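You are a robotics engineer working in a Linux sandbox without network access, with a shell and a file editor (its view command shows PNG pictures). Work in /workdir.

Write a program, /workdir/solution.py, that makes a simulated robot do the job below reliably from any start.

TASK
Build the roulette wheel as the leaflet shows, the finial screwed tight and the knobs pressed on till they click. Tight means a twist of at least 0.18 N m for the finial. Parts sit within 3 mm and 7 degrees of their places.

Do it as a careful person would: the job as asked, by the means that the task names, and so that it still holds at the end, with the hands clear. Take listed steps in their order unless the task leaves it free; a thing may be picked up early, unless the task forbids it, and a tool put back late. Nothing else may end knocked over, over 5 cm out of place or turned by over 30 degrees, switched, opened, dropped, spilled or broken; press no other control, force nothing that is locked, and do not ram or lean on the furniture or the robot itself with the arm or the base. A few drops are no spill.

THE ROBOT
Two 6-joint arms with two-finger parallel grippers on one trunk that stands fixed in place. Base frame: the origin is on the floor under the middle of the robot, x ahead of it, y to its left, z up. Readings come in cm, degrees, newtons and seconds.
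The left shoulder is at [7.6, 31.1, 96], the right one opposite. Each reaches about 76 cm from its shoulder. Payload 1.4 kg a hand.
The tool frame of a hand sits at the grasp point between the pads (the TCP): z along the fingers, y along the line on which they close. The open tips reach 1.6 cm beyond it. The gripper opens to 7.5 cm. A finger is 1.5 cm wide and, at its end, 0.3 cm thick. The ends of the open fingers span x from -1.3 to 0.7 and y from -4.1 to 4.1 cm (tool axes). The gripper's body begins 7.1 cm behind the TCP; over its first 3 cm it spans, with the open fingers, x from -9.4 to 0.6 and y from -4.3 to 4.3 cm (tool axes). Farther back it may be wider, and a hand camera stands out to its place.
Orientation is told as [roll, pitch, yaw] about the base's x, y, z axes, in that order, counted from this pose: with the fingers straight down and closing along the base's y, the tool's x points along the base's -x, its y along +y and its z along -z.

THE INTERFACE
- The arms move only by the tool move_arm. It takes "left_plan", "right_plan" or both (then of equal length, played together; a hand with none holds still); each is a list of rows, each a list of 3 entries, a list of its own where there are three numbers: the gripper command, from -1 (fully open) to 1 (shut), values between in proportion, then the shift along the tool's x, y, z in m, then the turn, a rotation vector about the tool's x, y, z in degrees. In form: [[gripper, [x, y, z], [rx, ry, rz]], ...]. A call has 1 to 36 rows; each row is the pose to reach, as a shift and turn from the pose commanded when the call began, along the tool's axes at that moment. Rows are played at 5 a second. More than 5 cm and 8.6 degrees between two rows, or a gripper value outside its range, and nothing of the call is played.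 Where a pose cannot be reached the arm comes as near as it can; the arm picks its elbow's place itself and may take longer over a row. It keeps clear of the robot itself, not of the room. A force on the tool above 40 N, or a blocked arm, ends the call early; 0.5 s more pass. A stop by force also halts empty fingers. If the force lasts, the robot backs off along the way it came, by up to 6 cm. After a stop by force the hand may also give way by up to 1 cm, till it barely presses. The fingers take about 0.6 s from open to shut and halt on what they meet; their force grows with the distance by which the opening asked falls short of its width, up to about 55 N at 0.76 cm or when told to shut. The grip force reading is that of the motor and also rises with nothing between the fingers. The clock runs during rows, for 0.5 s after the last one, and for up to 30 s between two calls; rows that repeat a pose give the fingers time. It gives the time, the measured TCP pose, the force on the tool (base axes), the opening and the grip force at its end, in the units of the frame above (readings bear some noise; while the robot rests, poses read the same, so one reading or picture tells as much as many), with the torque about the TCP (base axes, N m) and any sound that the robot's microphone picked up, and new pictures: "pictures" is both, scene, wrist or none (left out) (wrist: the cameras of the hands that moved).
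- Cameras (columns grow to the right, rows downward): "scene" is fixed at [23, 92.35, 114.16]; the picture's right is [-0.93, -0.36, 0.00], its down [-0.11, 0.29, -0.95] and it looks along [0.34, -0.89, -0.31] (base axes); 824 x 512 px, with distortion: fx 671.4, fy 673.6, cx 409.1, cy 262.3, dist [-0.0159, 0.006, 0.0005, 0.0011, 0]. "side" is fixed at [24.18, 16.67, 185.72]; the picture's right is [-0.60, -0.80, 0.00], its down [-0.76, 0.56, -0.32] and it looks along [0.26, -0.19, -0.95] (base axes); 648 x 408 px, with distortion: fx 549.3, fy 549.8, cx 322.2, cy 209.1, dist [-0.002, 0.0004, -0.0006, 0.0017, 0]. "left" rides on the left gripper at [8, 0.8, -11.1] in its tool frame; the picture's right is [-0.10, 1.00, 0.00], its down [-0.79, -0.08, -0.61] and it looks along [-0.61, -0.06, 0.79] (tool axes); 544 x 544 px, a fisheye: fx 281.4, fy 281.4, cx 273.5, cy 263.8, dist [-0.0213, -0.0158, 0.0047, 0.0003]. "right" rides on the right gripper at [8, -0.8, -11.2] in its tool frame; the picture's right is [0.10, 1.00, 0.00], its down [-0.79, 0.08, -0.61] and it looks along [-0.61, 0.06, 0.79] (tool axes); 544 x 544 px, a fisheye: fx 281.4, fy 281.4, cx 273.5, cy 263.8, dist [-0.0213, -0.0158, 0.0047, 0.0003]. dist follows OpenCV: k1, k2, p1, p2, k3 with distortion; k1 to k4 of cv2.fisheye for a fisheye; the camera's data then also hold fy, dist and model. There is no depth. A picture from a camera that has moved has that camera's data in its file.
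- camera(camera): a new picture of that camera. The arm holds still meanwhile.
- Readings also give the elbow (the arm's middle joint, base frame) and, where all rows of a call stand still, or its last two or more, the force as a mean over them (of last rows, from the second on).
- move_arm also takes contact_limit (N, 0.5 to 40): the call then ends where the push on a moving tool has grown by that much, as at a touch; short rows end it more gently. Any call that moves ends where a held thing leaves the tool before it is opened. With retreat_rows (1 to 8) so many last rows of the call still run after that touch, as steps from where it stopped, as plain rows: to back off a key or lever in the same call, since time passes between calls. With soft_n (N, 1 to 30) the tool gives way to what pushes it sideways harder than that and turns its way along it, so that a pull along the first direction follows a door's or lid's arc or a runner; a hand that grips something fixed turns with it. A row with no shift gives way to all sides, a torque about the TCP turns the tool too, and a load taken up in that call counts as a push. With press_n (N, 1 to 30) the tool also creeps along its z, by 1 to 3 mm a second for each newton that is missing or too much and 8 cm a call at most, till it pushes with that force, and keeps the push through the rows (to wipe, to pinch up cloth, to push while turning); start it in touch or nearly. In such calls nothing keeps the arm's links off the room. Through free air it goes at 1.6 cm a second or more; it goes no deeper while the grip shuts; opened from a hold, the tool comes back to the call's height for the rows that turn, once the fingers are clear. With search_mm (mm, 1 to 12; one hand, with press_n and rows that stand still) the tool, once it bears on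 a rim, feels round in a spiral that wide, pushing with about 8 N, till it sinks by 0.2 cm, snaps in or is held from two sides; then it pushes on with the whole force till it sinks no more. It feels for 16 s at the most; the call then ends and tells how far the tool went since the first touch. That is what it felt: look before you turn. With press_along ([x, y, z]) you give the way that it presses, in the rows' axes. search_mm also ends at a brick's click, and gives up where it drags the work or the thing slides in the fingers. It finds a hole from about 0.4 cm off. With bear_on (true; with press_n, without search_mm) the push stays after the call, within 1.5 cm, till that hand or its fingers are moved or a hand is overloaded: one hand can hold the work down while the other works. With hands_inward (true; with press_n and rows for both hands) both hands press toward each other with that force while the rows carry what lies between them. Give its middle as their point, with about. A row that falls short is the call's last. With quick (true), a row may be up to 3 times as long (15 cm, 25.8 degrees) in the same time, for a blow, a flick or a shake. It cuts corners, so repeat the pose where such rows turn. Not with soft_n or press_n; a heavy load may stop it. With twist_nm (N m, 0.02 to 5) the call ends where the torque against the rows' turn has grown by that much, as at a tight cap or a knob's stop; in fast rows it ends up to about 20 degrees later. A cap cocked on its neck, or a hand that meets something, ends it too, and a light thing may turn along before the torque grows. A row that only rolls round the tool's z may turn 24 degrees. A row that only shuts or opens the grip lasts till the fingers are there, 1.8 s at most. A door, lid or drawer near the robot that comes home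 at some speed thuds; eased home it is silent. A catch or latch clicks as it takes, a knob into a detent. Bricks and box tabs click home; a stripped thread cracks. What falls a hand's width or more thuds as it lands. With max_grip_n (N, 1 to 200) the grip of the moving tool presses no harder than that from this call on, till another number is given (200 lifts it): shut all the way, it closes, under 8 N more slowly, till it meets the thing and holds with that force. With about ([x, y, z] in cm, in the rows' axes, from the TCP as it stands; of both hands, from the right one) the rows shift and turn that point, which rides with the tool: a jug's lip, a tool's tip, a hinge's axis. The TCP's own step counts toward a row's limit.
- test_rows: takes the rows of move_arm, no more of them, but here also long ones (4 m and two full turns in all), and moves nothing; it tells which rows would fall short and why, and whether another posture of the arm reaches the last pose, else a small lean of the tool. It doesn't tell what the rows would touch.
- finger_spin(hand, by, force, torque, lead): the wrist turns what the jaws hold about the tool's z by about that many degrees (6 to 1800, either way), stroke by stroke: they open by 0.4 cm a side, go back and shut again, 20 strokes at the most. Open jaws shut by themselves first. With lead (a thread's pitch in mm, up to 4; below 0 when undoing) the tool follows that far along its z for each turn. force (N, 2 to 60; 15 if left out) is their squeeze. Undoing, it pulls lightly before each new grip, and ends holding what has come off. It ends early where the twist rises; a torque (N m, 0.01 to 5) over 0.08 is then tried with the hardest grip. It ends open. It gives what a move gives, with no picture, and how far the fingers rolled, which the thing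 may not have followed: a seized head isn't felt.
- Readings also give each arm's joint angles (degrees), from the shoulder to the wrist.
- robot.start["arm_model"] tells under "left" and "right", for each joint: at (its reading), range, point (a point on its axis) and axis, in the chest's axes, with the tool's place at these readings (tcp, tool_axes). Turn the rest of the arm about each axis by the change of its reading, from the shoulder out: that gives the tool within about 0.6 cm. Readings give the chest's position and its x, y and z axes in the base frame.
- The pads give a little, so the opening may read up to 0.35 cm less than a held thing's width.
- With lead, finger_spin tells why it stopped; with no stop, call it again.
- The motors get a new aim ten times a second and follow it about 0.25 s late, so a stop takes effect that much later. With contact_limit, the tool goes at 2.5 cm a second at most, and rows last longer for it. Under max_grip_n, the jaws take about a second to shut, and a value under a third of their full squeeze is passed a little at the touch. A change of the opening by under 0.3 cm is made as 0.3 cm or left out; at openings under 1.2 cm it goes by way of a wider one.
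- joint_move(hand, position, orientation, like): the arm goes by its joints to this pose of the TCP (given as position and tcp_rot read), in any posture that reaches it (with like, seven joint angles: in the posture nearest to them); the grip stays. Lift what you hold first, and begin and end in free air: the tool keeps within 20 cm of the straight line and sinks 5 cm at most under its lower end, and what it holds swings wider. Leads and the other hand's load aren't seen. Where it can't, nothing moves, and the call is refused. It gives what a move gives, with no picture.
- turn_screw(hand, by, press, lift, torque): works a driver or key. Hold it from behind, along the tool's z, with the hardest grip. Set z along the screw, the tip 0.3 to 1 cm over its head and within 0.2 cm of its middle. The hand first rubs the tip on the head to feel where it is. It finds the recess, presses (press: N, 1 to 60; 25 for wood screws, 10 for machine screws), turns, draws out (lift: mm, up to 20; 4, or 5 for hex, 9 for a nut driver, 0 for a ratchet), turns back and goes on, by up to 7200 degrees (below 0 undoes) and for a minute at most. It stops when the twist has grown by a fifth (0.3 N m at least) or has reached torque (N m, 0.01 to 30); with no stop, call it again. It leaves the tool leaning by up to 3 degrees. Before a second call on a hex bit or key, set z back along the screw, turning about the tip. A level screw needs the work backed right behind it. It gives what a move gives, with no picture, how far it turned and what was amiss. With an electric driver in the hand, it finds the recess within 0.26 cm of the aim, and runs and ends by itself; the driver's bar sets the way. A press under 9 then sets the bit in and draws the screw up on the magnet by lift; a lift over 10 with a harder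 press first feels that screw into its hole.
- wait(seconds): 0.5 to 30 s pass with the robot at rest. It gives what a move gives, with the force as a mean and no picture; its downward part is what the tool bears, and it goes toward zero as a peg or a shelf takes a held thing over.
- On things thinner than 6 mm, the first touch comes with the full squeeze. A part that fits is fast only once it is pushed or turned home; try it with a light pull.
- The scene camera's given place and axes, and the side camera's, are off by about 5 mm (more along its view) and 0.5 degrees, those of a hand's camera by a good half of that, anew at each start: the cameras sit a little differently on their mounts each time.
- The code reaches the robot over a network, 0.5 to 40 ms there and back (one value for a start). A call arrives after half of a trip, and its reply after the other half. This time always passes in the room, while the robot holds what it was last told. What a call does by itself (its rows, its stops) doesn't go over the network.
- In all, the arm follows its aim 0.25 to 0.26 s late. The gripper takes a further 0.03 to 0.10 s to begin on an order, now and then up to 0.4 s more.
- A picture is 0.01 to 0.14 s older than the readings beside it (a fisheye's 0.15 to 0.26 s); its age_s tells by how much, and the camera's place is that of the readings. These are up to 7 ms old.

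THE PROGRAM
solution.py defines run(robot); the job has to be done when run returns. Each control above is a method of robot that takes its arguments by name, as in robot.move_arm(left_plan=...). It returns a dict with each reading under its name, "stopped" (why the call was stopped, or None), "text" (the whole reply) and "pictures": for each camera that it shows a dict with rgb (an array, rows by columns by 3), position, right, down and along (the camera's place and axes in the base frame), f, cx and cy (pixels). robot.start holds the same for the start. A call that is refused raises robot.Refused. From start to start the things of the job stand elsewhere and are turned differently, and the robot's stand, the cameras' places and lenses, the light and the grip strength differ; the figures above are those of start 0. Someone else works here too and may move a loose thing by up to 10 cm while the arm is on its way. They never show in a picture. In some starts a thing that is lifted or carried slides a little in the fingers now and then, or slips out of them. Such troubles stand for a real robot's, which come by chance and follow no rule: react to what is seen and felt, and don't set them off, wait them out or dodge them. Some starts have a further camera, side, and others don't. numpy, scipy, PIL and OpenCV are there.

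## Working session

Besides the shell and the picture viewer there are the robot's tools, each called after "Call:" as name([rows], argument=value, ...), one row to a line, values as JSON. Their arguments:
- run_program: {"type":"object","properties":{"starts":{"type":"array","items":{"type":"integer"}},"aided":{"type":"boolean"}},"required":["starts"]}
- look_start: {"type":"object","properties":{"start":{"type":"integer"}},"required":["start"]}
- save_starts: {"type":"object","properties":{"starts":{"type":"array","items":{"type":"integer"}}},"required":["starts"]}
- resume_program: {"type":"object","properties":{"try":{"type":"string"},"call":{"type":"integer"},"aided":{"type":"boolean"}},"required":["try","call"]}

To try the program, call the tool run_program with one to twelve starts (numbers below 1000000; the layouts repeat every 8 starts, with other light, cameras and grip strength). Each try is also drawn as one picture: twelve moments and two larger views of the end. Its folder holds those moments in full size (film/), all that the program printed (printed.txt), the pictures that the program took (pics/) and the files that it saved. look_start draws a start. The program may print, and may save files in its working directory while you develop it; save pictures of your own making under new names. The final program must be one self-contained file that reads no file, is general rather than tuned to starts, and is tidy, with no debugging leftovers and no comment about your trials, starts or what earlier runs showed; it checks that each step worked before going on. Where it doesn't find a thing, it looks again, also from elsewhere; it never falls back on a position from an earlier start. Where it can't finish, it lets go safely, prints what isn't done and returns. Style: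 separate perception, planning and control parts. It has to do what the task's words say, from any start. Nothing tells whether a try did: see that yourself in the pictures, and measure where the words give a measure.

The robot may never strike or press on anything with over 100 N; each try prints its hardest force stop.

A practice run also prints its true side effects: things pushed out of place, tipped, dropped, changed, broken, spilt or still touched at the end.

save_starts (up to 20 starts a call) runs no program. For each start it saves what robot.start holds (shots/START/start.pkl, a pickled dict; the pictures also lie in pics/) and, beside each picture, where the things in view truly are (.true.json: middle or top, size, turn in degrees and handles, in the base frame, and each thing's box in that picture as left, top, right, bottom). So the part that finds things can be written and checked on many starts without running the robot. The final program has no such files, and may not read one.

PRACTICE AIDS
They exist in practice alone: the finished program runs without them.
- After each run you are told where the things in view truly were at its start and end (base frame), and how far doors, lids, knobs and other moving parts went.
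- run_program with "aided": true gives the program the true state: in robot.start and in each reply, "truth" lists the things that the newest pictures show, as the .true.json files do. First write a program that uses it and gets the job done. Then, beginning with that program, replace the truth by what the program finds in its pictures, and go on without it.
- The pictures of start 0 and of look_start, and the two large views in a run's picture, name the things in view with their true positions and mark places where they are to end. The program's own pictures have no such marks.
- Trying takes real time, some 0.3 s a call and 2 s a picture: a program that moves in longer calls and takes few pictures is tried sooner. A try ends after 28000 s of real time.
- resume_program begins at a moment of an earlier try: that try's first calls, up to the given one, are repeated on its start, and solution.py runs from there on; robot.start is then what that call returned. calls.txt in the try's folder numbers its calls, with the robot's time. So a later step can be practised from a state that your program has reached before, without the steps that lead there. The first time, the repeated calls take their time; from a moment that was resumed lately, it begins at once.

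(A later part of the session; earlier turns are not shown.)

View /workdir/m2.png

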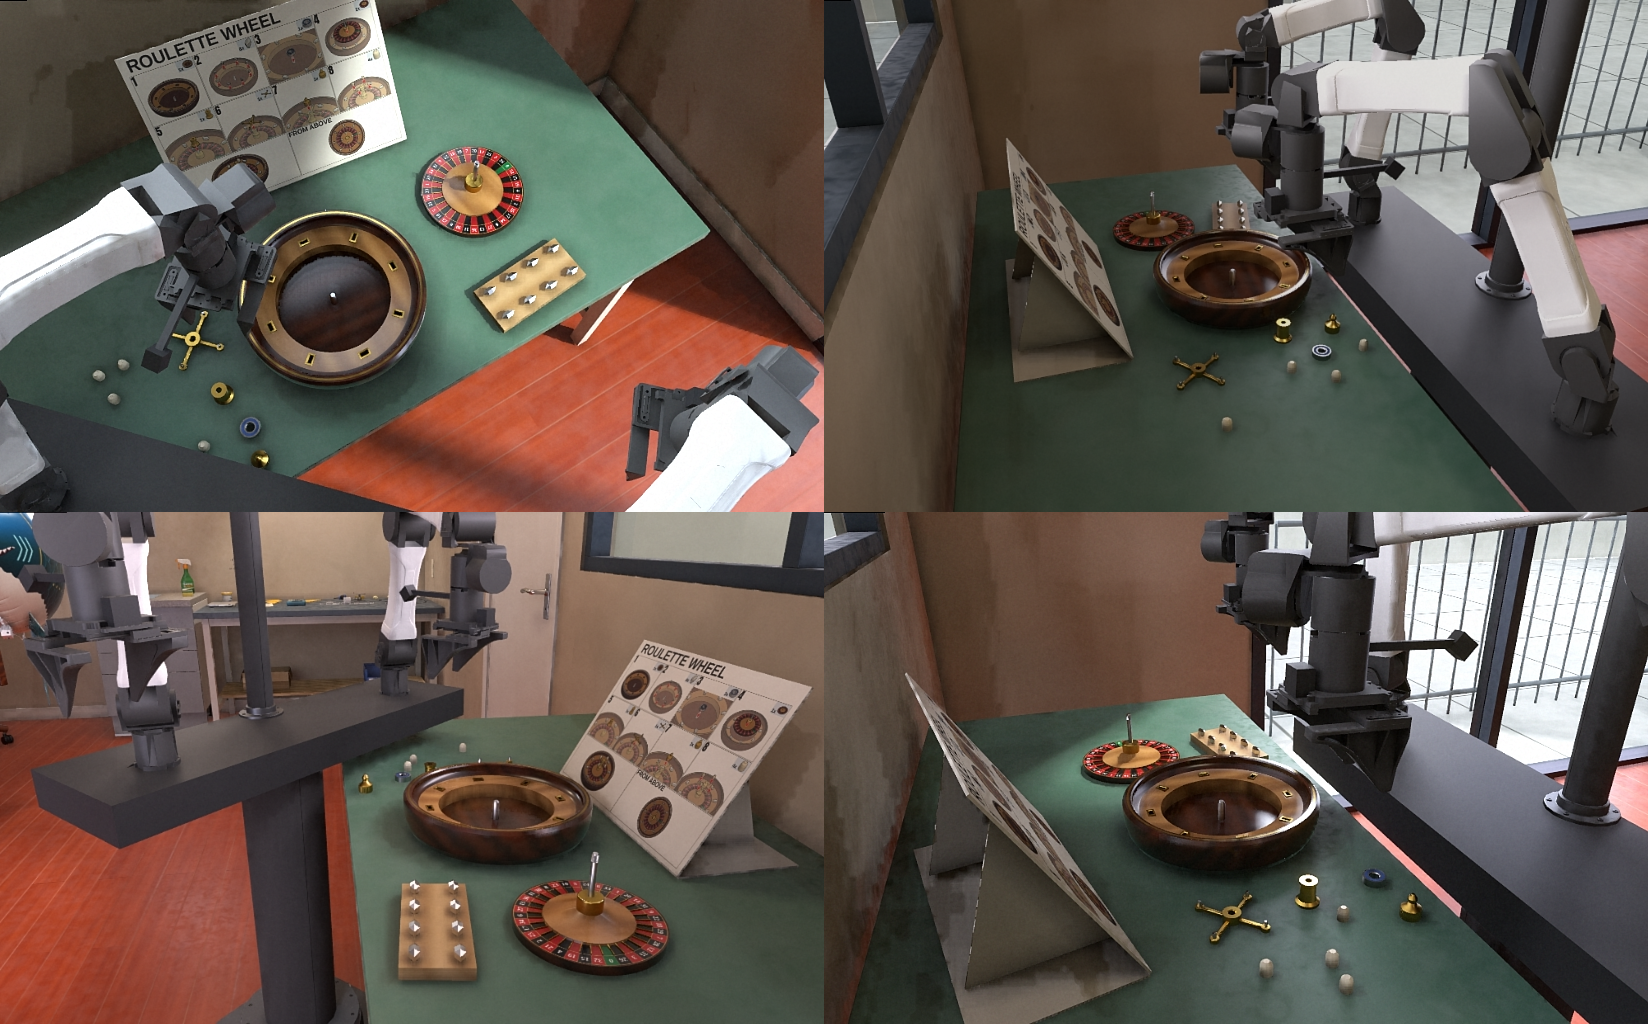

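```bash
mkdir -p /workdir/dev; cd /workdir; cat > dev/base0.py <<'EOF'
import numpy as np, cv2, pickle, json, os, time
from scipy.spatial.transform import Rotation as Rot
R0=np.diag([-1.,1,-1])
def rpy2R(r): return Rot.from_euler('xyz',r,degrees=True).as_matrix()@R0
def R2rpy(R): return Rot.from_matrix(R@R0).as_euler('xyz',degrees=True)
class Arm:
    def __init__(s,robot,side):
        s.r=robot; s.side=side; s.last=robot.start; s.grip=-1
        s.p,s.R=s.meas()
    def meas(s,rep=None):
        rep=rep or s.last
        return np.array(rep[s.side+'_position'],float),rpy2R(rep[s.side+'_tcp_rot'])
    def rows(s,p,R,step=4.0,turn=7.0,hold=0,grip=None):
        g=s.grip if grip is None else grip
        d=s.R.T@(np.array(p,float)-s.p); rv=Rot.from_matrix(s.R.T@R).as_rotvec(degrees=True)
        n=max(1,int(np.ceil(max(np.linalg.norm(d)/step,np.linalg.norm(rv)/turn))))
        rows=[[g,list(d*k/n/100),list(rv*k/n)] for k in range(1,n+1)]
        return rows+[rows[-1]]*hold
    def move(s,p,R=None,step=4.0,turn=7.0,hold=0,grip=None,**kw):
        R=s.R if R is None else R
        rows=s.rows(p,R,step,turn,hold,grip)
        if grip is not None: s.grip=grip
        rep=s.r.move_arm(**{s.side+'_plan':rows},**kw)
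        s.last=rep; s.p=np.array(p,float); s.R=R
        return rep
EOF
cat dev/base0.py - > solution.py <<'EOF'
def run(robot):
    print([a for a in dir(robot) if not a.startswith('_')])
    print(os.getcwd())
    print(json.dumps(robot.start.get('truth'))[:3000])
    a=Arm(robot,'right')
    for p,r in [([42,-30,104],[0,-30,0]),([48,-30,100],[0,-50,0]),([52,-20,103],[0,-55,0]),([52,-38,103],[0,-55,0]),([50,-38,95],[0,-55,0]),([50,-20,95],[0,-55,0])]:
        rep=a.move(p,rpy2R(r),hold=2)
        print(rep['text'])
        rep=robot.camera(camera='right')
        print(rep['text'], list(rep))
EOF
```

```text
(no output)
```

Call:
run_program(starts=[2], aided=true)

```text
start 2: the program ran to its end; ended at 11 s after 12 calls; force stops 0; side effects: none; picture: runs/003_start2/film.png
truly, at the start (base frame, cm): roulette bowl middle [34.1, -30.6, 76.8], turned -91.0 degrees; ball bearing middle [17.6, -7.5, 74.5], turned -86.0 degrees; roulette rotor middle [42.3, -59.8, 79.0], turned -89.0 degrees; turret middle [28.1, -7.8, 75.7], turned -94.0 degrees; handle cross middle [43.6, -6.9, 74.7], turned -18.0 degrees; ball deflector middle [22.8, -51.2, 76.0], turned -100.0 degrees; ball deflector middle [22.0, -55.7, 76.0], turned -100.0 degrees; ball deflector middle [21.2, -60.3, 76.0], turned -100.0 degrees; ball deflector middle [20.4, -64.8, 76.0], turned -100.0 degrees; ball deflector middle [27.7, -52.1, 76.0], turned -100.0 degrees; ball deflector middle [26.9, -56.6, 76.0], turned -100.0 degrees; ball deflector middle [26.1, -61.2, 76.0], turned -100.0 degrees; ball deflector middle [25.3, -65.7, 76.0], turned -100.0 degrees; finial middle [18.2, 0.9, 75.7], turned -86.0 degrees; handle knob middle [26.8, -12.2, 74.9], turned -75.0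 degrees; handle knob middle [40.9, 8.2, 74.9], turned -94.0 degrees
truly, at the end (base frame, cm): roulette bowl middle [34.1, -30.6, 76.8], turned -91.0 degrees; ball bearing middle [17.6, -7.5, 74.5], turned -86.0 degrees; roulette rotor middle [42.3, -59.8, 79.0], turned -89.0 degrees; turret middle [28.1, -7.8, 75.7], turned -94.0 degrees; handle cross middle [43.6, -6.9, 74.7], turned -18.0 degrees; ball deflector middle [22.8, -51.2, 76.0], turned -100.0 degrees; ball deflector middle [22.0, -55.7, 76.0], turned -100.0 degrees; ball deflector middle [21.2, -60.3, 76.0], turned -100.0 degrees; ball deflector middle [20.4, -64.8, 76.0], turned -100.0 degrees; ball deflector middle [27.7, -52.1, 76.0], turned -100.0 degrees; ball deflector middle [26.9, -56.6, 76.0], turned -100.0 degrees; ball deflector middle [26.1, -61.2, 76.0], turned -100.0 degrees; ball deflector middle [25.3, -65.7, 76.0], turned -100.0 degrees; finial middle [18.2, 0.9, 75.7], turned -86.0 degrees; handle knob middle [26.8, -12.2, 74.9], turned -75.0 degrees; handle knob middle [40.9, 8.2, 74.9], turned -94.0 degrees
[0.2, 0.2, -0.1]
left_mean force: [0.16, 0.37, 0.02]
left_ft_torque: [0.0, -0.02, 0.0]
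left_finger_gap: 7.49
left_grasp_force: 0.1
left_joint angles: [50.5, 29.9, 0.0, 68.7, 82.0, 89.7, 50.3]
left_elbow: [15.6, 18.29, 118.92]
right_position: [51.87, -38.23, 103.16]
right_tcp_rot: [-0.1, -55.3, -0.4]
right_force: [-2.7, 1.9, -2.2]
right_mean force: [-4.71, 1.43, -2.22]
right_ft_torque: [0.03, -0.05, -0.03]
right_finger_gap: 7.49
right_grasp_force: 0.1
right_joint angles: [-13.2, 5.3, 0.0, 102.4, 17.6, 79.6, -7.3]
right_elbow: [10.31, -30.99, 122.32]
right joints allow a turn about the tool's z of: [130.0, -110.0]
chest position: [-0.01, -0.02, 96.0]
chest axes: [[1.0, 0.0, 0.0], [0.0, 1.0, 0.0], [0.0, 0.0, 1.0]]
taken ['stopped', 'text', 'taken', 'truth', 'pictures']
time: 8.6
left_position: [26.98, -0.89, 97.17]
left_tcp_rot: [0.3, 0.6, -0.1]
left_force: [-0.3, 0.4, 0.6]
left_mean force: [0.1, 0.16, -0.05]
left_ft_torque: [0.0, -0.01, 0.02]
left_finger_gap: 7.49
left_grasp_force: 0.1
left_joint angles: [50.5, 29.9, 0.0, 68.7, 82.0, 89.7, 50.3]
left_elbow: [15.6, 18.29, 118.92]
right_position: [50.25, -37.97, 95.54]
right_tcp_rot: [0.0, -55.4, -0.3]
right_force: [0.8, 0.8, 1.8]
right_mean force: [0.03, 0.6, 2.16]
right_ft_torque: [0.04, 0.06, -0.05]
right_finger_gap: 7.49
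right_grasp_force: 0.2
right_joint angles: [-13.4, 5.5, 0.0, 120.2, -0.4, 79.2, -7.6]
right_elbow: [10.42, -30.99, 122.31]
right joints allow a turn about the tool's z of: [130.0, -110.0]
chest position: [-0.01, -0.02, 96.0]
chest axes: [[1.0, 0.0, 0.0], [0.0, 1.0, 0.0], [0.0, 0.0, 1.0]]
taken ['stopped', 'text', 'taken', 'truth', 'pictures']
time: 10.5
left_position: [26.99, -0.89, 97.17]
left_tcp_rot: [0.3, 0.6, -0.1]
left_force: [0.6, -0.2, 0.0]
left_mean force: [0.0, 0.11, -0.12]
left_ft_torque: [0.03, -0.02, 0.01]
left_finger_gap: 7.49
left_grasp_force: 0.0
left_joint angles: [50.5, 29.9, 0.0, 68.7, 82.0, 89.7, 50.3]
left_elbow: [15.6, 18.29, 118.92]
right_position: [50.0, -20.07, 95.27]
right_tcp_rot: [0.4, -55.4, 0.0]
right_force: [-3.2, -1.9, 0.3]
right_mean force: [-3.54, -1.48, -0.73]
right_ft_torque: [0.0, -0.02, 0.07]
right_finger_gap: 7.49
right_grasp_force: 0.0
right_joint angles: [16.7, 6.3, 0.0, 119.8, -0.4, 103.3, 9.6]
right_elbow: [10.71, -28.59, 122.2]
right joints allow a turn about the tool's z of: [110.0, -130.0]
chest position: [-0.01, -0.02, 96.0]
chest axes: [[1.0, 0.0, 0.0], [0.0, 1.0, 0.0], [0.0, 0.0, 1.0]]
taken ['stopped', 'text', 'taken', 'truth', 'pictures']
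```

```bash
cd /workdir/runs/003_start2; ls -R . | head -70; head -c 2500 printed.txt; cat calls.txt
```

```text
.:
calls.txt
film
film.png
pics
printed.txt
solution.py

./film:
00_0s.png
01_0s.png
02_5s.png
03_5s.png
04_5s.png
05_5s.png
06_11s.png
07_11s.png
08_11s.png
09_11s.png
10_11s.png
11_11s.png

./pics:
000_left.json
000_left.png
000_right.json
000_right.png
000_scene.json
000_scene.png
000_side.json
000_side.png
002_right.json
002_right.png
004_right.json
004_right.png
007_right.json
007_right.png
009_right.json
009_right.png
011_right.json
011_right.png
014_right.json
014_right.png
['Refused', 'start']
/workdir/runs/003_start2
[{"name": "roulette bowl", "centre": [34.1, -30.6, 76.8], "size": [30.3, 30.3, 5.7], "yaw": -91.0, "tilt": 0, "foot_top_z": [74.0, 79.7]}, {"name": "ball bearing", "centre": [17.6, -7.5, 74.5], "size": [3.0, 3.0, 1.0], "yaw": -86.0, "tilt": 0, "foot_top_z": [74.0, 75.0]}, {"name": "roulette rotor", "centre": [42.3, -59.8, 79.0], "size": [18.1, 18.1, 10.1], "yaw": -89.0, "tilt": 0, "foot_top_z": [74.0, 84.1]}, {"name": "turret", "centre": [28.1, -7.8, 75.7], "size": [3.0, 3.0, 3.4], "yaw": -94.0, "tilt": 0, "foot_top_z": [74.0, 77.4]}, {"name": "handle cross", "centre": [43.6, -6.9, 74.7], "size": [10.4, 10.4, 1.4], "yaw": -18.0, "tilt": 0, "foot_top_z": [74.0, 75.4]}, {"name": "ball deflector", "centre": [22.8, -51.2, 76.0], "size": [2.6, 1.2, 2.0], "yaw": -100.0, "tilt": 0, "foot_top_z": [75.0, 76.9]}, {"name": "ball deflector", "centre": [22.0, -55.7, 76.0], "size": [2.6, 1.2, 2.0], "yaw": -100.0, "tilt": 0, "foot_top_z": [75.0, 76.9]}, {"name": "ball deflector", "centre": [21.2, -60.3, 76.0], "size": [2.6, 1.2, 2.0], "yaw": -100.0, "tilt": 0, "foot_top_z": [75.0, 76.9]}, {"name": "ball deflector", "centre": [20.4, -64.8, 76.0], "size":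 [2.6, 1.2, 2.0], "yaw": -100.0, "tilt": 0, "foot_top_z": [75.0, 76.9]}, {"name": "ball deflector", "centre": [27.7, -52.1, 76.0], "size": [2.6, 1.2, 2.0], "yaw": -100.0, "tilt": 0, "foot_top_z": [75.0, 76.9]}, {"name": "ball deflector", "centre": [26.9, -56.6, 76.0], "size": [2.6, 1.2, 2.0], "yaw": -100.0, "tilt": 0, "foot_top_z": [75.0, 76.9]}, {"name": "ball deflector", "centre": [26.1, -61.2, 76.0], "size": [2.6, 1.2, 2.0], "yaw": -100.0, "tilt": 0, "foot_top_z": [75.0, 76.9]}, {"name": "ball deflector", "centre": [25.3, -65.7, 76.0], "size": [2.6, 1.2, 2.0], "yaw": -100.0, "tilt": 0, "foot_top_z": [75.0, 76.9]}, {"name": "finial", "centre": [18.2, 0.9, 75.7], "size": [2.6, 2.6, 3.4], "yaw": -86.0, "tilt": 0, "foot_top_z": [74.0, 77.4]}, {"name": "handle knob", "centre": [26.8, -12.2, 74.9], "size": [1.5, 1.5, 1.8], "yaw": -75.0, "tilt": 0, "foot_top_z": [74.0, 75.8]}, {"name": "handle knob", "centre": [40.9, 8.2, 74.9], "size": [1.5, 1.5, 1.8], "yaw": -94.0, "tilt": 0, "foot_top_z": [74.0, 75.8]}]
time: 2.0
left_position: [26.99, -0.89, 97.17]
left_tcp_rot: [0.3, 0.6, -0.1]
left_force: [-0.4, 1.1, 0.4]
left_mean force: [-0.14, -0.04, -0.24]
left_ft_torque: [0.02, 0.02, -0.01]
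left_finger_gap: 7.49
left_grasp_force: 0.0
left_joint angles: [50.5, 29.9, 0.0, 68.7, 82.0, 89.7,1 2.0 s move_arm
2 2.0 s camera
3 3.5 s move_arm
4 3.5 s camera
5 5.1 s move_arm
6 5.1 s camera
7 7.0 s move_arm
8 7.0 s camera
9 8.6 s move_arm
10 8.6 s camera
11 10.5 s move_arm
12 10.5 s camera
```

```bash
cd /workdir; python3 -c "
import cv2,numpy as np,glob
f=sorted(glob.glob('runs/003_start2/pics/*_right.png'))[1:]
ims=[cv2.imread(x)[::-1,::-1] for x in f]
cv2.imwrite('m1.png',np.vstack([np.hstack(ims[0:3]),np.hstack(ims[3:6])]))
"
```

```text
(no output)
```

View /workdir/m1.png

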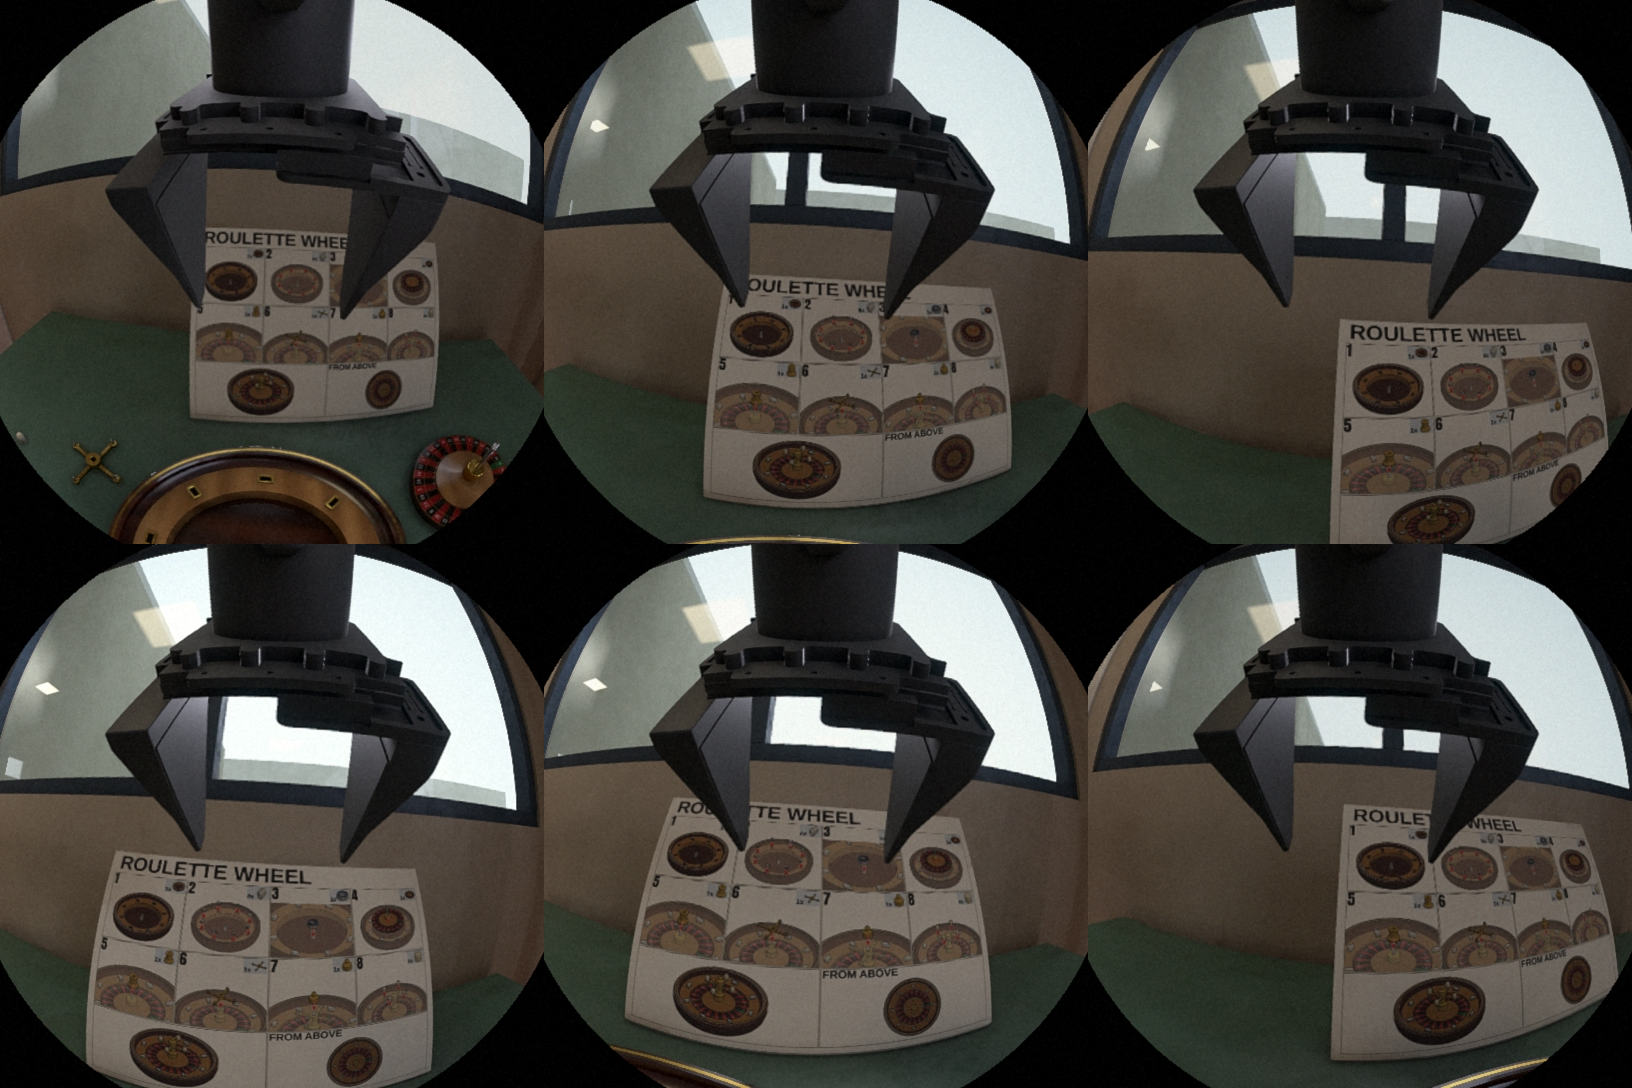

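```bash
cd /workdir; cat > dev/camlib.py <<'EOF'
import numpy as np, cv2, json
class Cam:
    def __init__(s,d):
        s.d=d; s.p=np.array(d['position'],float); s.R=np.array([d['right'],d['down'],d['along']],float).T
        s.K=np.array([[d['f'],0,d['cx']],[0,d.get('fy',d['f']),d['cy']],[0,0,1]]); s.dist=np.array(d['dist'],float); s.fish=d['model']=='fisheye'
    def proj(s,P):
        q=(np.asarray(P,float).reshape(-1,3)-s.p)@s.R
        if s.fish:
            r=np.hypot(q[:,0],q[:,1])+1e-12; t=np.arctan2(r,q[:,2]); k=s.dist
            td=t*(1+k[0]*t**2+k[1]*t**4+k[2]*t**6+k[3]*t**8)
            return np.c_[s.K[0,0]*td*q[:,0]/r+s.K[0,2],s.K[1,1]*td*q[:,1]/r+s.K[1,2]]
        return cv2.projectPoints(q,np.zeros(3),np.zeros(3),s.K,s.dist)[0].reshape(-1,2)
    def ray(s,uv):
        uv=np.asarray(uv,float).reshape(-1,1,2)
        n=(cv2.fisheye.undistortPoints(uv,s.K,s.dist) if s.fish else cv2.undistortPoints(uv,s.K,s.dist)).reshape(-1,2)
        d=np.c_[n,np.ones(len(n))]@s.R.T
        return d/np.linalg.norm(d,axis=1)[:,None]
    def onz(s,uv,z):
        d=s.ray(uv); return s.p+d*((z-s.p[2])/d[:,2])[:,None]
def load(f):
    return cv2.imread(f+'.png'),Cam(json.load(open(f+'.json')))
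def tri(cams,uvs):
    A=np.zeros((3,3));b=np.zeros(3)
    for c,uv in zip(cams,uvs):
        d=c.ray(uv)[0]; M=np.eye(3)-np.outer(d,d); A+=M; b+=M@c.p
    return np.linalg.solve(A,b)
EOF
python3 -c "
import sys; sys.path.insert(0,'dev')
from camlib import *
_,a=load('runs/003_start2/pics/011_right');_,b=load('runs/003_start2/pics/014_right')
r=lambda x,y:(543-x,543-y)
print(a.onz([r(81,474),r(445,478)],74))
print(tri([a,b],[r(128,255),r(1343-1088,805-544)]),tri([a,b],[r(81,474),r(1331-1088,1059-544)]),tri([a,b],[r(958-544,818-544),r(1583-1088,826-544)]))
"
```

```text
[[ 55.39889714 -19.4011765   74.        ]
 [ 61.07065452 -60.72898824  74.        ]]
[ 70.94642195 -16.76015338  98.89077276] [ 56.04669048 -18.94485714  73.72592831] [ 76.10669357 -58.39760906  99.68885047]
```

```bash
cd /workdir; cat dev/base0.py - > solution.py <<'EOF'
def run(robot):
    a=Arm(robot,'right')
    o=np.array([56,-19,74.]); u=np.array([0.135,-0.99,0]); v=np.array([15,2.1,25.]); v/=np.linalg.norm(v); n=np.cross(u,v)
    R=rpy2R([0,-45,8])
    a.move([45,-30,102],R)
    for vv,us in ((27,(6,16,26,36)),(18,(36,26,16,6))):
        for uu in us:
            p=o+u*uu+v*vv+n*4.0
            rep=a.move(p,R,hold=1)
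            print(rep['stopped'],rep['right_position'],p)
            robot.camera(camera='right')
    for uu in (12,31):
        a.move(o+u*uu+v*12+n*4.5,rpy2R([0,-25,8]),hold=1); robot.camera(camera='right')
    a.move([40,-40,100],rpy2R([0,0,0]))
    # rotor
    for p,r in (([42,-59.8,88],[0,0,0]),([38,-59.8,88],[0,-25,0]),([35,-55,88],[0,0,0]),([26,-56,82],[0,0,0]),([24,-58,80],[0,0,-30]),([30,-40,92],[0,0,0]),([42,-30.6,83],[0,0,0]),([34,-30.6,83],[0,0,0]),([34,-21,83],[0,0,20]),([40,-8,90],[0,0,30]),([44,-7,79],[0,0,30]),([30,-7,81],[0,0,30]),([30,-4,81],[0,0,30])):
        rep=a.move(p,rpy2R(r),hold=1)
        print(rep['stopped'],rep['right_position'],p)
        robot.camera(camera='right')
        if p[1]==-40:
            l=Arm(robot,'left'); l.move([28,30,100])
EOF
```

```text
(no output)
```

Call:
run_program(starts=[10])

```text
start 10: the program ran to its end; ended at 39 s after 49 calls; force stops 0; side effects: none; picture: runs/004_start10/film.png
truly, at the start (base frame, cm): roulette bowl middle [34.1, -30.6, 76.8], turned -91.0 degrees; ball bearing middle [17.6, -7.4, 74.5], turned -86.0 degrees; roulette rotor middle [42.3, -59.8, 79.0], turned -89.0 degrees; turret middle [28.1, -7.8, 75.7], turned -94.0 degrees; handle cross middle [43.6, -6.9, 74.7], turned -18.0 degrees; ball deflector middle [22.8, -51.2, 76.0], turned -100.0 degrees; ball deflector middle [22.0, -55.7, 76.0], turned -100.0 degrees; ball deflector middle [21.2, -60.3, 76.0], turned -100.0 degrees; ball deflector middle [20.4, -64.8, 76.0], turned -100.0 degrees; ball deflector middle [27.7, -52.1, 76.0], turned -100.0 degrees; ball deflector middle [26.9, -56.6, 76.0], turned -100.0 degrees; ball deflector middle [26.1, -61.1, 76.0], turned -100.0 degrees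; ball deflector middle [25.3, -65.7, 76.0], turned -100.0 degrees; finial middle [18.2, 0.9, 75.7], turned -86.0 degrees; handle knob middle [26.8, -12.2, 74.9], turned -75.0 degrees; handle knob middle [40.9, 8.2, 74.9], turned -94.0 degrees
truly, at the end (base frame, cm): roulette bowl middle [34.1, -30.6, 76.8], turned -91.0 degrees; ball bearing middle [17.6, -7.4, 74.5], turned -86.0 degrees; roulette rotor middle [42.3, -59.8, 79.0], turned -89.0 degrees; turret middle [28.1, -7.8, 75.7], turned -94.0 degrees; handle cross middle [43.6, -6.9, 74.7], turned -18.0 degrees; ball deflector middle [22.8, -51.2, 76.0], turned -100.0 degrees; ball deflector middle [22.0, -55.7, 76.0], turned -100.0 degrees; ball deflector middle [21.2, -60.3, 76.0], turned -100.0 degrees; ball deflector middle [20.4, -64.8, 76.0], turned -100.0 degrees; ball deflector middle [27.7, -52.1, 76.0], turned -100.0 degrees; ball deflector middle [26.9, -56.6, 76.0], turned -100.0 degrees; ball deflector middle [26.1, -61.1, 76.0], turned -100.0 degrees; ball deflector middle [25.3, -65.7, 76.0], turned -100.0 degrees; finial middle [18.2, 0.9, 75.7], turned -86.0 degrees; handle knob middle [26.8, -12.2, 74.9], turned -75.0 degrees; handle knob middle [40.9, 8.2, 74.9], turned -94.0 degrees
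None [67.42, -23.75, 100.03] [ 67.27859178 -23.46208116  99.16341565]
None [67.91, -29.04, 99.68] [ 68.62859178 -33.36208116  99.16341565]
None [67.9, -29.91, 99.54] [ 69.97859178 -43.26208116  99.16341565]
None [67.98, -31.67, 99.17] [ 71.32859178 -53.16208116  99.16341565]
None [63.48, -32.26, 90.5] [ 66.71009541 -53.80867065  91.46592169]
None [61.95, -22.46, 90.53] [ 65.36009541 -43.90867065  91.46592169]
None [60.76, -12.4, 91.81] [ 64.01009541 -34.00867065  91.46592169]
None [60.24, -9.24, 91.58] [ 62.66009541 -24.10867065  91.46592169]
None [39.22, -44.91, 87.89] [42, -59.8, 88]
None [35.64, -44.99, 87.56] [38, -59.8, 88]
None [32.37, -40.17, 87.65] [35, -55, 88]
None [23.65, -41.16, 81.54] [26, -56, 82]
None [21.97, -42.62, 79.81] [24, -58, 80]
None [27.39, -25.13, 91.46] [30, -40, 92]
None [39.38, -15.93, 82.84] [42, -30.6, 83]
None [31.65, -15.74, 82.27] [34, -30.6, 83]
None [31.59, -6.29, 82.62] [34, -21, 83]
None [36.84, 5.0, 89.21] [40, -8, 90]
None [39.59, 5.61, 80.72] [44, -7, 79]
None [25.77, 5.95, 81.65] [30, -7, 81]
None [25.84, 8.9, 82.37] [30, -4, 81]
```

```bash
cd /workdir; cat > dev/mont.py <<'EOF'
import cv2,numpy as np,sys
def mont(ims,cols,out='/workdir/m1.png'):
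    h=max(i.shape[0] for i in ims); w=max(i.shape[1] for i in ims)
    ims=[cv2.copyMakeBorder(i,0,h-i.shape[0],0,w-i.shape[1],cv2.BORDER_CONSTANT) for i in ims]
    while len(ims)%cols: ims.append(np.zeros_like(ims[0]))
    cv2.imwrite(out,np.vstack([np.hstack(ims[k:k+cols]) for k in range(0,len(ims),cols)]))
EOF
python3 -c "
import sys; sys.path.insert(0,'dev')
from mont import *; import glob
f=sorted(glob.glob('runs/004_start10/pics/*_right.png'))[1:]
print(f)
ims=[cv2.resize(cv2.imread(x)[::-1,::-1][200:544,60:500],None,fx=1.8,fy=1.8,interpolation=cv2.INTER_CUBIC) for x in f]
mont([ims[i] for i in (0,3,7,4)],2)
"
```

```text
['runs/004_start10/pics/003_right.png', 'runs/004_start10/pics/005_right.png', 'runs/004_start10/pics/008_right.png', 'runs/004_start10/pics/010_right.png', 'runs/004_start10/pics/012_right.png', 'runs/004_start10/pics/014_right.png', 'runs/004_start10/pics/016_right.png', 'runs/004_start10/pics/019_right.png', 'runs/004_start10/pics/021_right.png', 'runs/004_start10/pics/023_right.png', 'runs/004_start10/pics/027_right.png', 'runs/004_start10/pics/029_right.png', 'runs/004_start10/pics/032_right.png', 'runs/004_start10/pics/034_right.png', 'runs/004_start10/pics/036_right.png', 'runs/004_start10/pics/039_right.png', 'runs/004_start10/pics/042_right.png', 'runs/004_start10/pics/045_right.png', 'runs/004_start10/pics/047_right.png', 'runs/004_start10/pics/049_right.png', 'runs/004_start10/pics/051_right.png', 'runs/004_start10/pics/054_right.png', 'runs/004_start10/pics/056_right.png']
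```

View /workdir/m1.png

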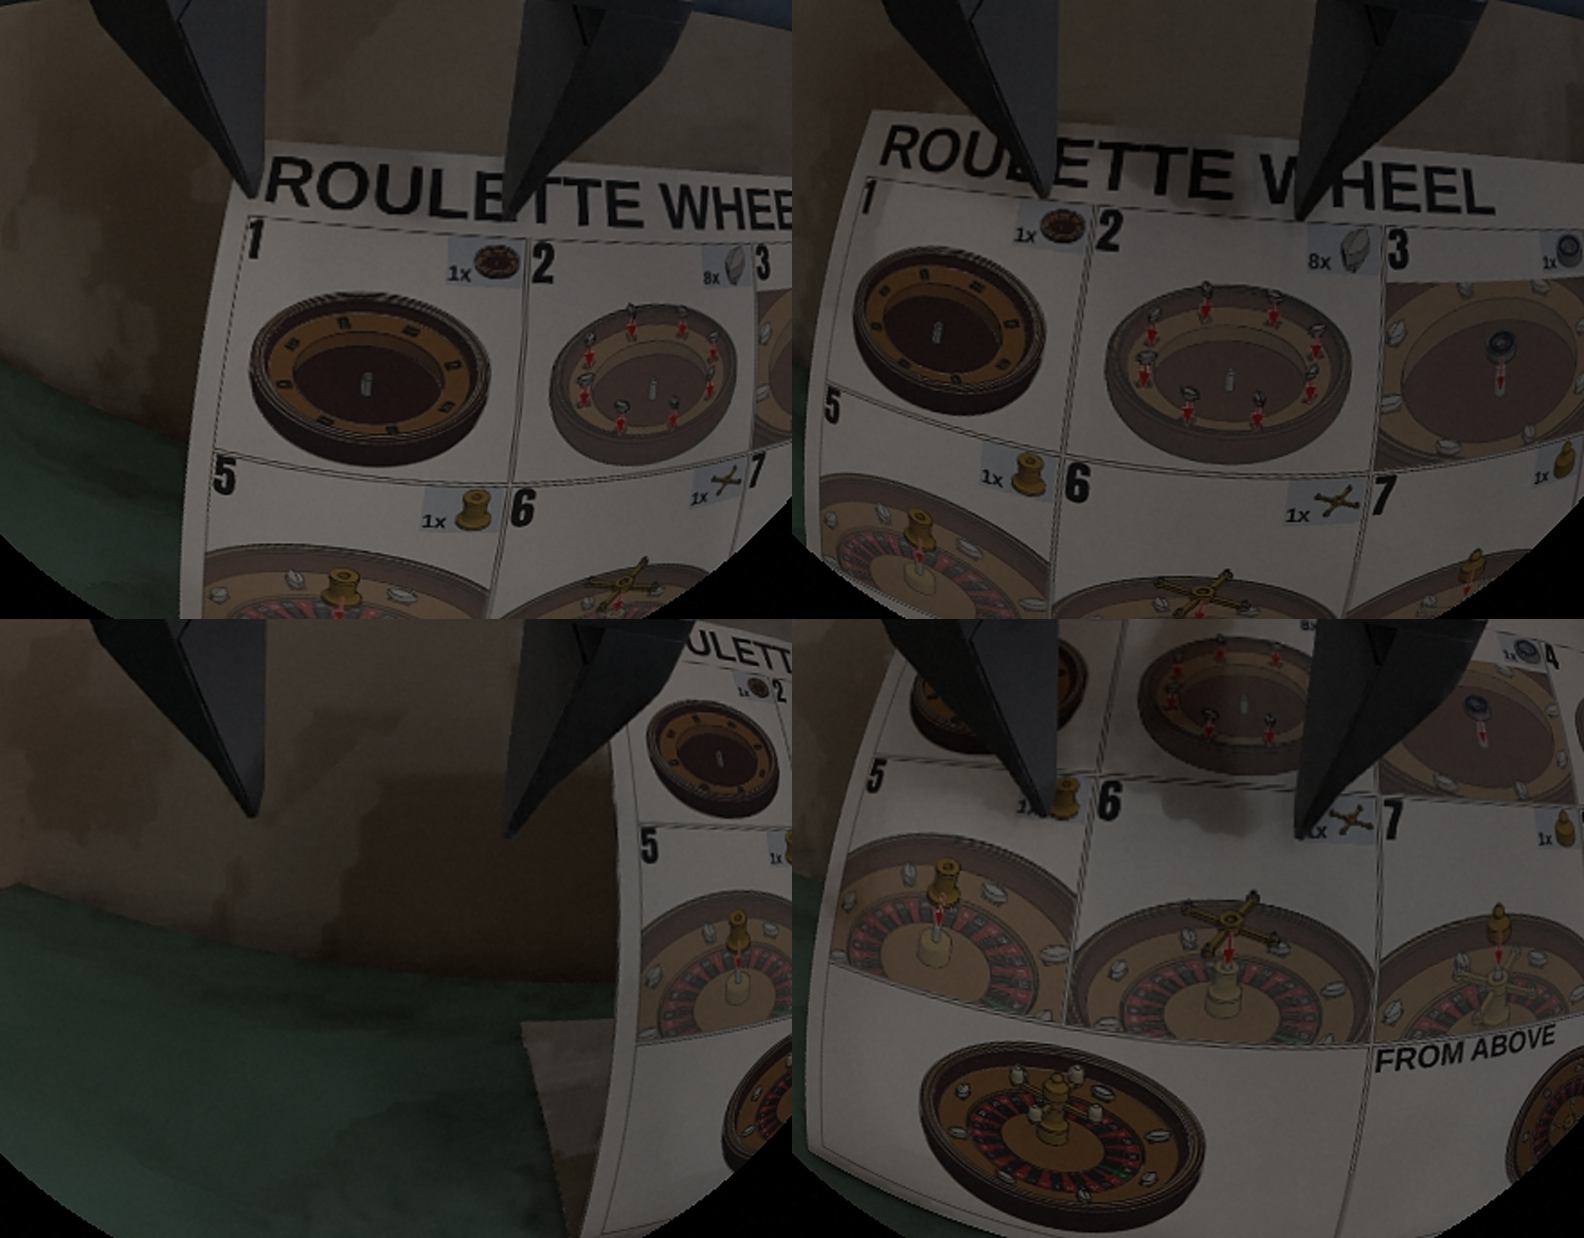

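```bash
cd /workdir; python3 -c "
import sys; sys.path.insert(0,'dev')
from mont import *; import glob
f=sorted(glob.glob('runs/004_start10/pics/*_right.png'))[1:]
g=lambda im:(255*(im/255.)**0.6).astype(np.uint8)
ims=[g(cv2.imread(x)[::-1,::-1]) for x in f]
mont([ims[i] for i in (10,13,14,15,16,20)],3)
"
```

```text
(no output)
```

View /workdir/m1.png

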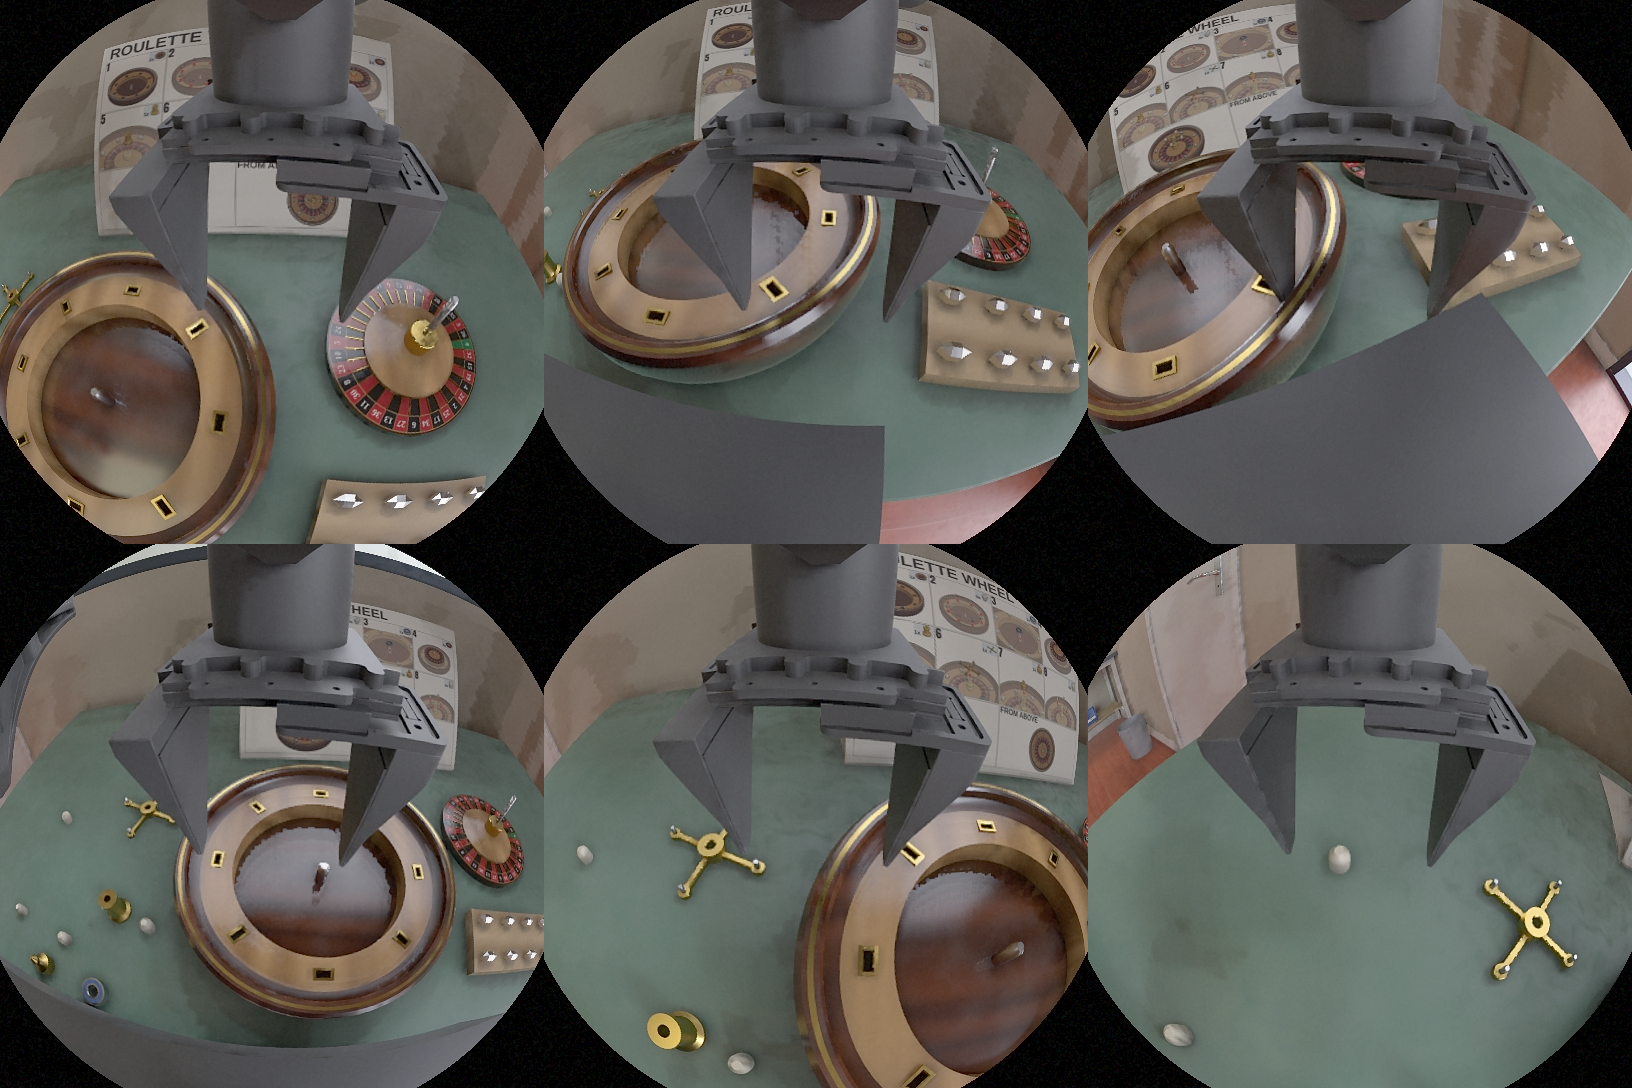

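```bash
cd /workdir; cat > dev/kin_probe.py <<'EOF'
import pickle,numpy as np
from scipy.spatial.transform import Rotation as Rot
np.set_printoptions(precision=3,suppress=True)
def frames(m,q):
    R=np.eye(3);t=np.zeros(3);out=[]
    for p,a,q0,qq in zip(m['point'],m['axis'],m['at'],q):
        p=R@np.array(p)+t; a=R@np.array(a); out.append((p,a))
        if np.linalg.norm(a)<.5: continue
        Q=Rot.from_rotvec(a/np.linalg.norm(a)*np.radians(qq-q0)).as_matrix()
        R=Q@R; t=Q@(t-p)+p
    return out,R@np.array(m['tcp'])+t,R@np.array(m['tool_axes']).T
for st in (0,2,5):
  s=pickle.load(open(f'shots/{st}/start.pkl','rb'))
  for side in('left','right'):
    o,p,R=frames(s['arm_model'][side],[0,0,0,90,0,90,0])
    print(st,side,s['arm_model'][side]['range'])
    if st!=5:
      for a in o: print('  ',a)
    print(p,R.T.tolist())
EOF
python3 dev/kin_probe.py | cut -c1-220
```

```text
0 left [[-148.0, 173.0], [-88.0, 118.0], [0.0, 0.0], [2.0, 175.0], [-88.0, 88.0], [2.0, 178.0], [-118.0, 118.0]]
   (array([ 6.  , 30.  , -4.09]), array([ 0.,  0., -1.]))
   (array([ 8.   , 29.994,  0.   ]), array([-0.,  1.,  0.]))
   (array([ 8.   , 29.994,  0.   ]), array([0., 0., 0.]))
   (array([ 7.997, 29.993, 26.404]), array([-0.,  1.,  0.]))
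   (array([32.495, 29.999, 32.404]), array([-0.,  1.,  0.]))
   (array([39.9  , 30.   , 36.354]), array([-0., -0.,  1.]))
   (array([43.425, 30.003, 32.412]), array([-1., -0., -0.]))
[56.531 29.999 28.007] [[6.831034592092e-05, 0.00010294444372256848, -1.0000077123383289], [1.9327567314361832e-06, 0.9999917209530925, 8.956303272761903e-05], [0.9999851097315723, 2.245713486807479e-06, 1.76094241354597
0 right [[-148.0, 173.0], [-88.0, 118.0], [0.0, 0.0], [2.0, 175.0], [-88.0, 88.0], [2.0, 178.0], [-118.0, 118.0]]
   (array([  6.  , -30.  ,  -4.09]), array([0., 0., 1.]))
   (array([  7.998, -29.999,   0.   ]), array([-0.,  1.,  0.]))
   (array([  7.998, -29.999,   0.   ]), array([0., 0., 0.]))
   (array([  8.005, -29.999,  26.396]), array([-0.,  1., -0.]))
   (array([ 32.494, -30.001,  32.404]), array([-0.,  1., -0.]))
   (array([ 39.9  , -29.995,  36.357]), array([ 0.,  0., -1.]))
   (array([ 43.424, -29.994,  32.409]), array([ 1., -0.,  0.]))
[ 56.522 -29.995  28.008] [[0.00020529703513404038, 2.792880291825361e-05, -1.0000081035037216], [9.899165002451611e-05, 0.9999958421962006, 7.609839282440212e-05], [1.0000003156031545, -0.00010620219392876297, 0.0001323
2 left [[-148.0, 173.0], [-88.0, 118.0], [0.0, 0.0], [2.0, 175.0], [-88.0, 88.0], [2.0, 178.0], [-118.0, 118.0]]
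   (array([ 6.  , 30.  , -4.09]), array([ 0.,  0., -1.]))
   (array([ 7.996, 30.   ,  0.   ]), array([0., 1., 0.]))
   (array([ 7.996, 30.   ,  0.   ]), array([0., 0., 0.]))
   (array([ 8.   , 29.998, 26.401]), array([ 0.,  1., -0.]))
   (array([32.502, 30.   , 32.402]), array([ 0.,  1., -0.]))
   (array([39.909, 30.001, 36.349]), array([ 0., -0.,  1.]))
   (array([43.433, 29.999, 32.405]), array([-1., -0.,  0.]))
[56.532 29.998 27.998] [[-6.025376662008071e-05, 5.411689170271964e-05, -0.9999631460413156], [-6.508157814197476e-05, 1.0000177677025126, -6.608468902435241e-06], [0.9999756262323445, 4.032879353286775e-05, -7.290280229
2 right [[-148.0, 173.0], [-88.0, 118.0], [0.0, 0.0], [2.0, 175.0], [-88.0, 88.0], [2.0, 178.0], [-118.0, 118.0]]
   (array([  6.  , -30.  ,  -4.09]), array([0., 0., 1.]))
   (array([  7.996, -29.995,  -0.   ]), array([0., 1., 0.]))
   (array([  7.996, -29.995,  -0.   ]), array([0., 0., 0.]))
   (array([  8.004, -30.001,  26.396]), array([ 0.,  1., -0.]))
   (array([ 32.501, -30.001,  32.401]), array([ 0.,  1., -0.]))
   (array([ 39.904, -29.996,  36.347]), array([ 0., -0., -1.]))
   (array([ 43.431, -29.996,  32.401]), array([ 1., -0.,  0.]))
[ 56.529 -29.996  28.005] [[0.00013690391348837691, -2.3035340582096494e-05, -1.0000059353457313], [1.5620210469931996e-05, 1.0000249794921603, -1.2153705388948617e-05], [1.0000220979609304, -2.10193486830405e-05, 5.6107
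5 left [[-148.0, 173.0], [-88.0, 118.0], [0.0, 0.0], [2.0, 175.0], [-88.0, 88.0], [2.0, 178.0], [-118.0, 118.0]]
[56.53  29.999 27.987] [[-0.0001625770205375169, -6.213043441829697e-05, -1.0000103548006498], [6.182015525604774e-05, 0.9999571706651041, -5.489725549971741e-05], [1.0000472797614088, -6.401234860772126e-05, -0.00011892
5 right [[-148.0, 173.0], [-88.0, 118.0], [0.0, 0.0], [2.0, 175.0], [-88.0, 88.0], [2.0, 178.0], [-118.0, 118.0]]
[ 56.527 -30.     27.999] [[-8.93122509727215e-05, -5.4635257263101414e-05, -1.0000396187343334], [-2.6625786499015197e-05, 1.000033475579294, -0.00013042954074775042], [1.0000249238977335, -3.473491898456707e-05, -1.941
```

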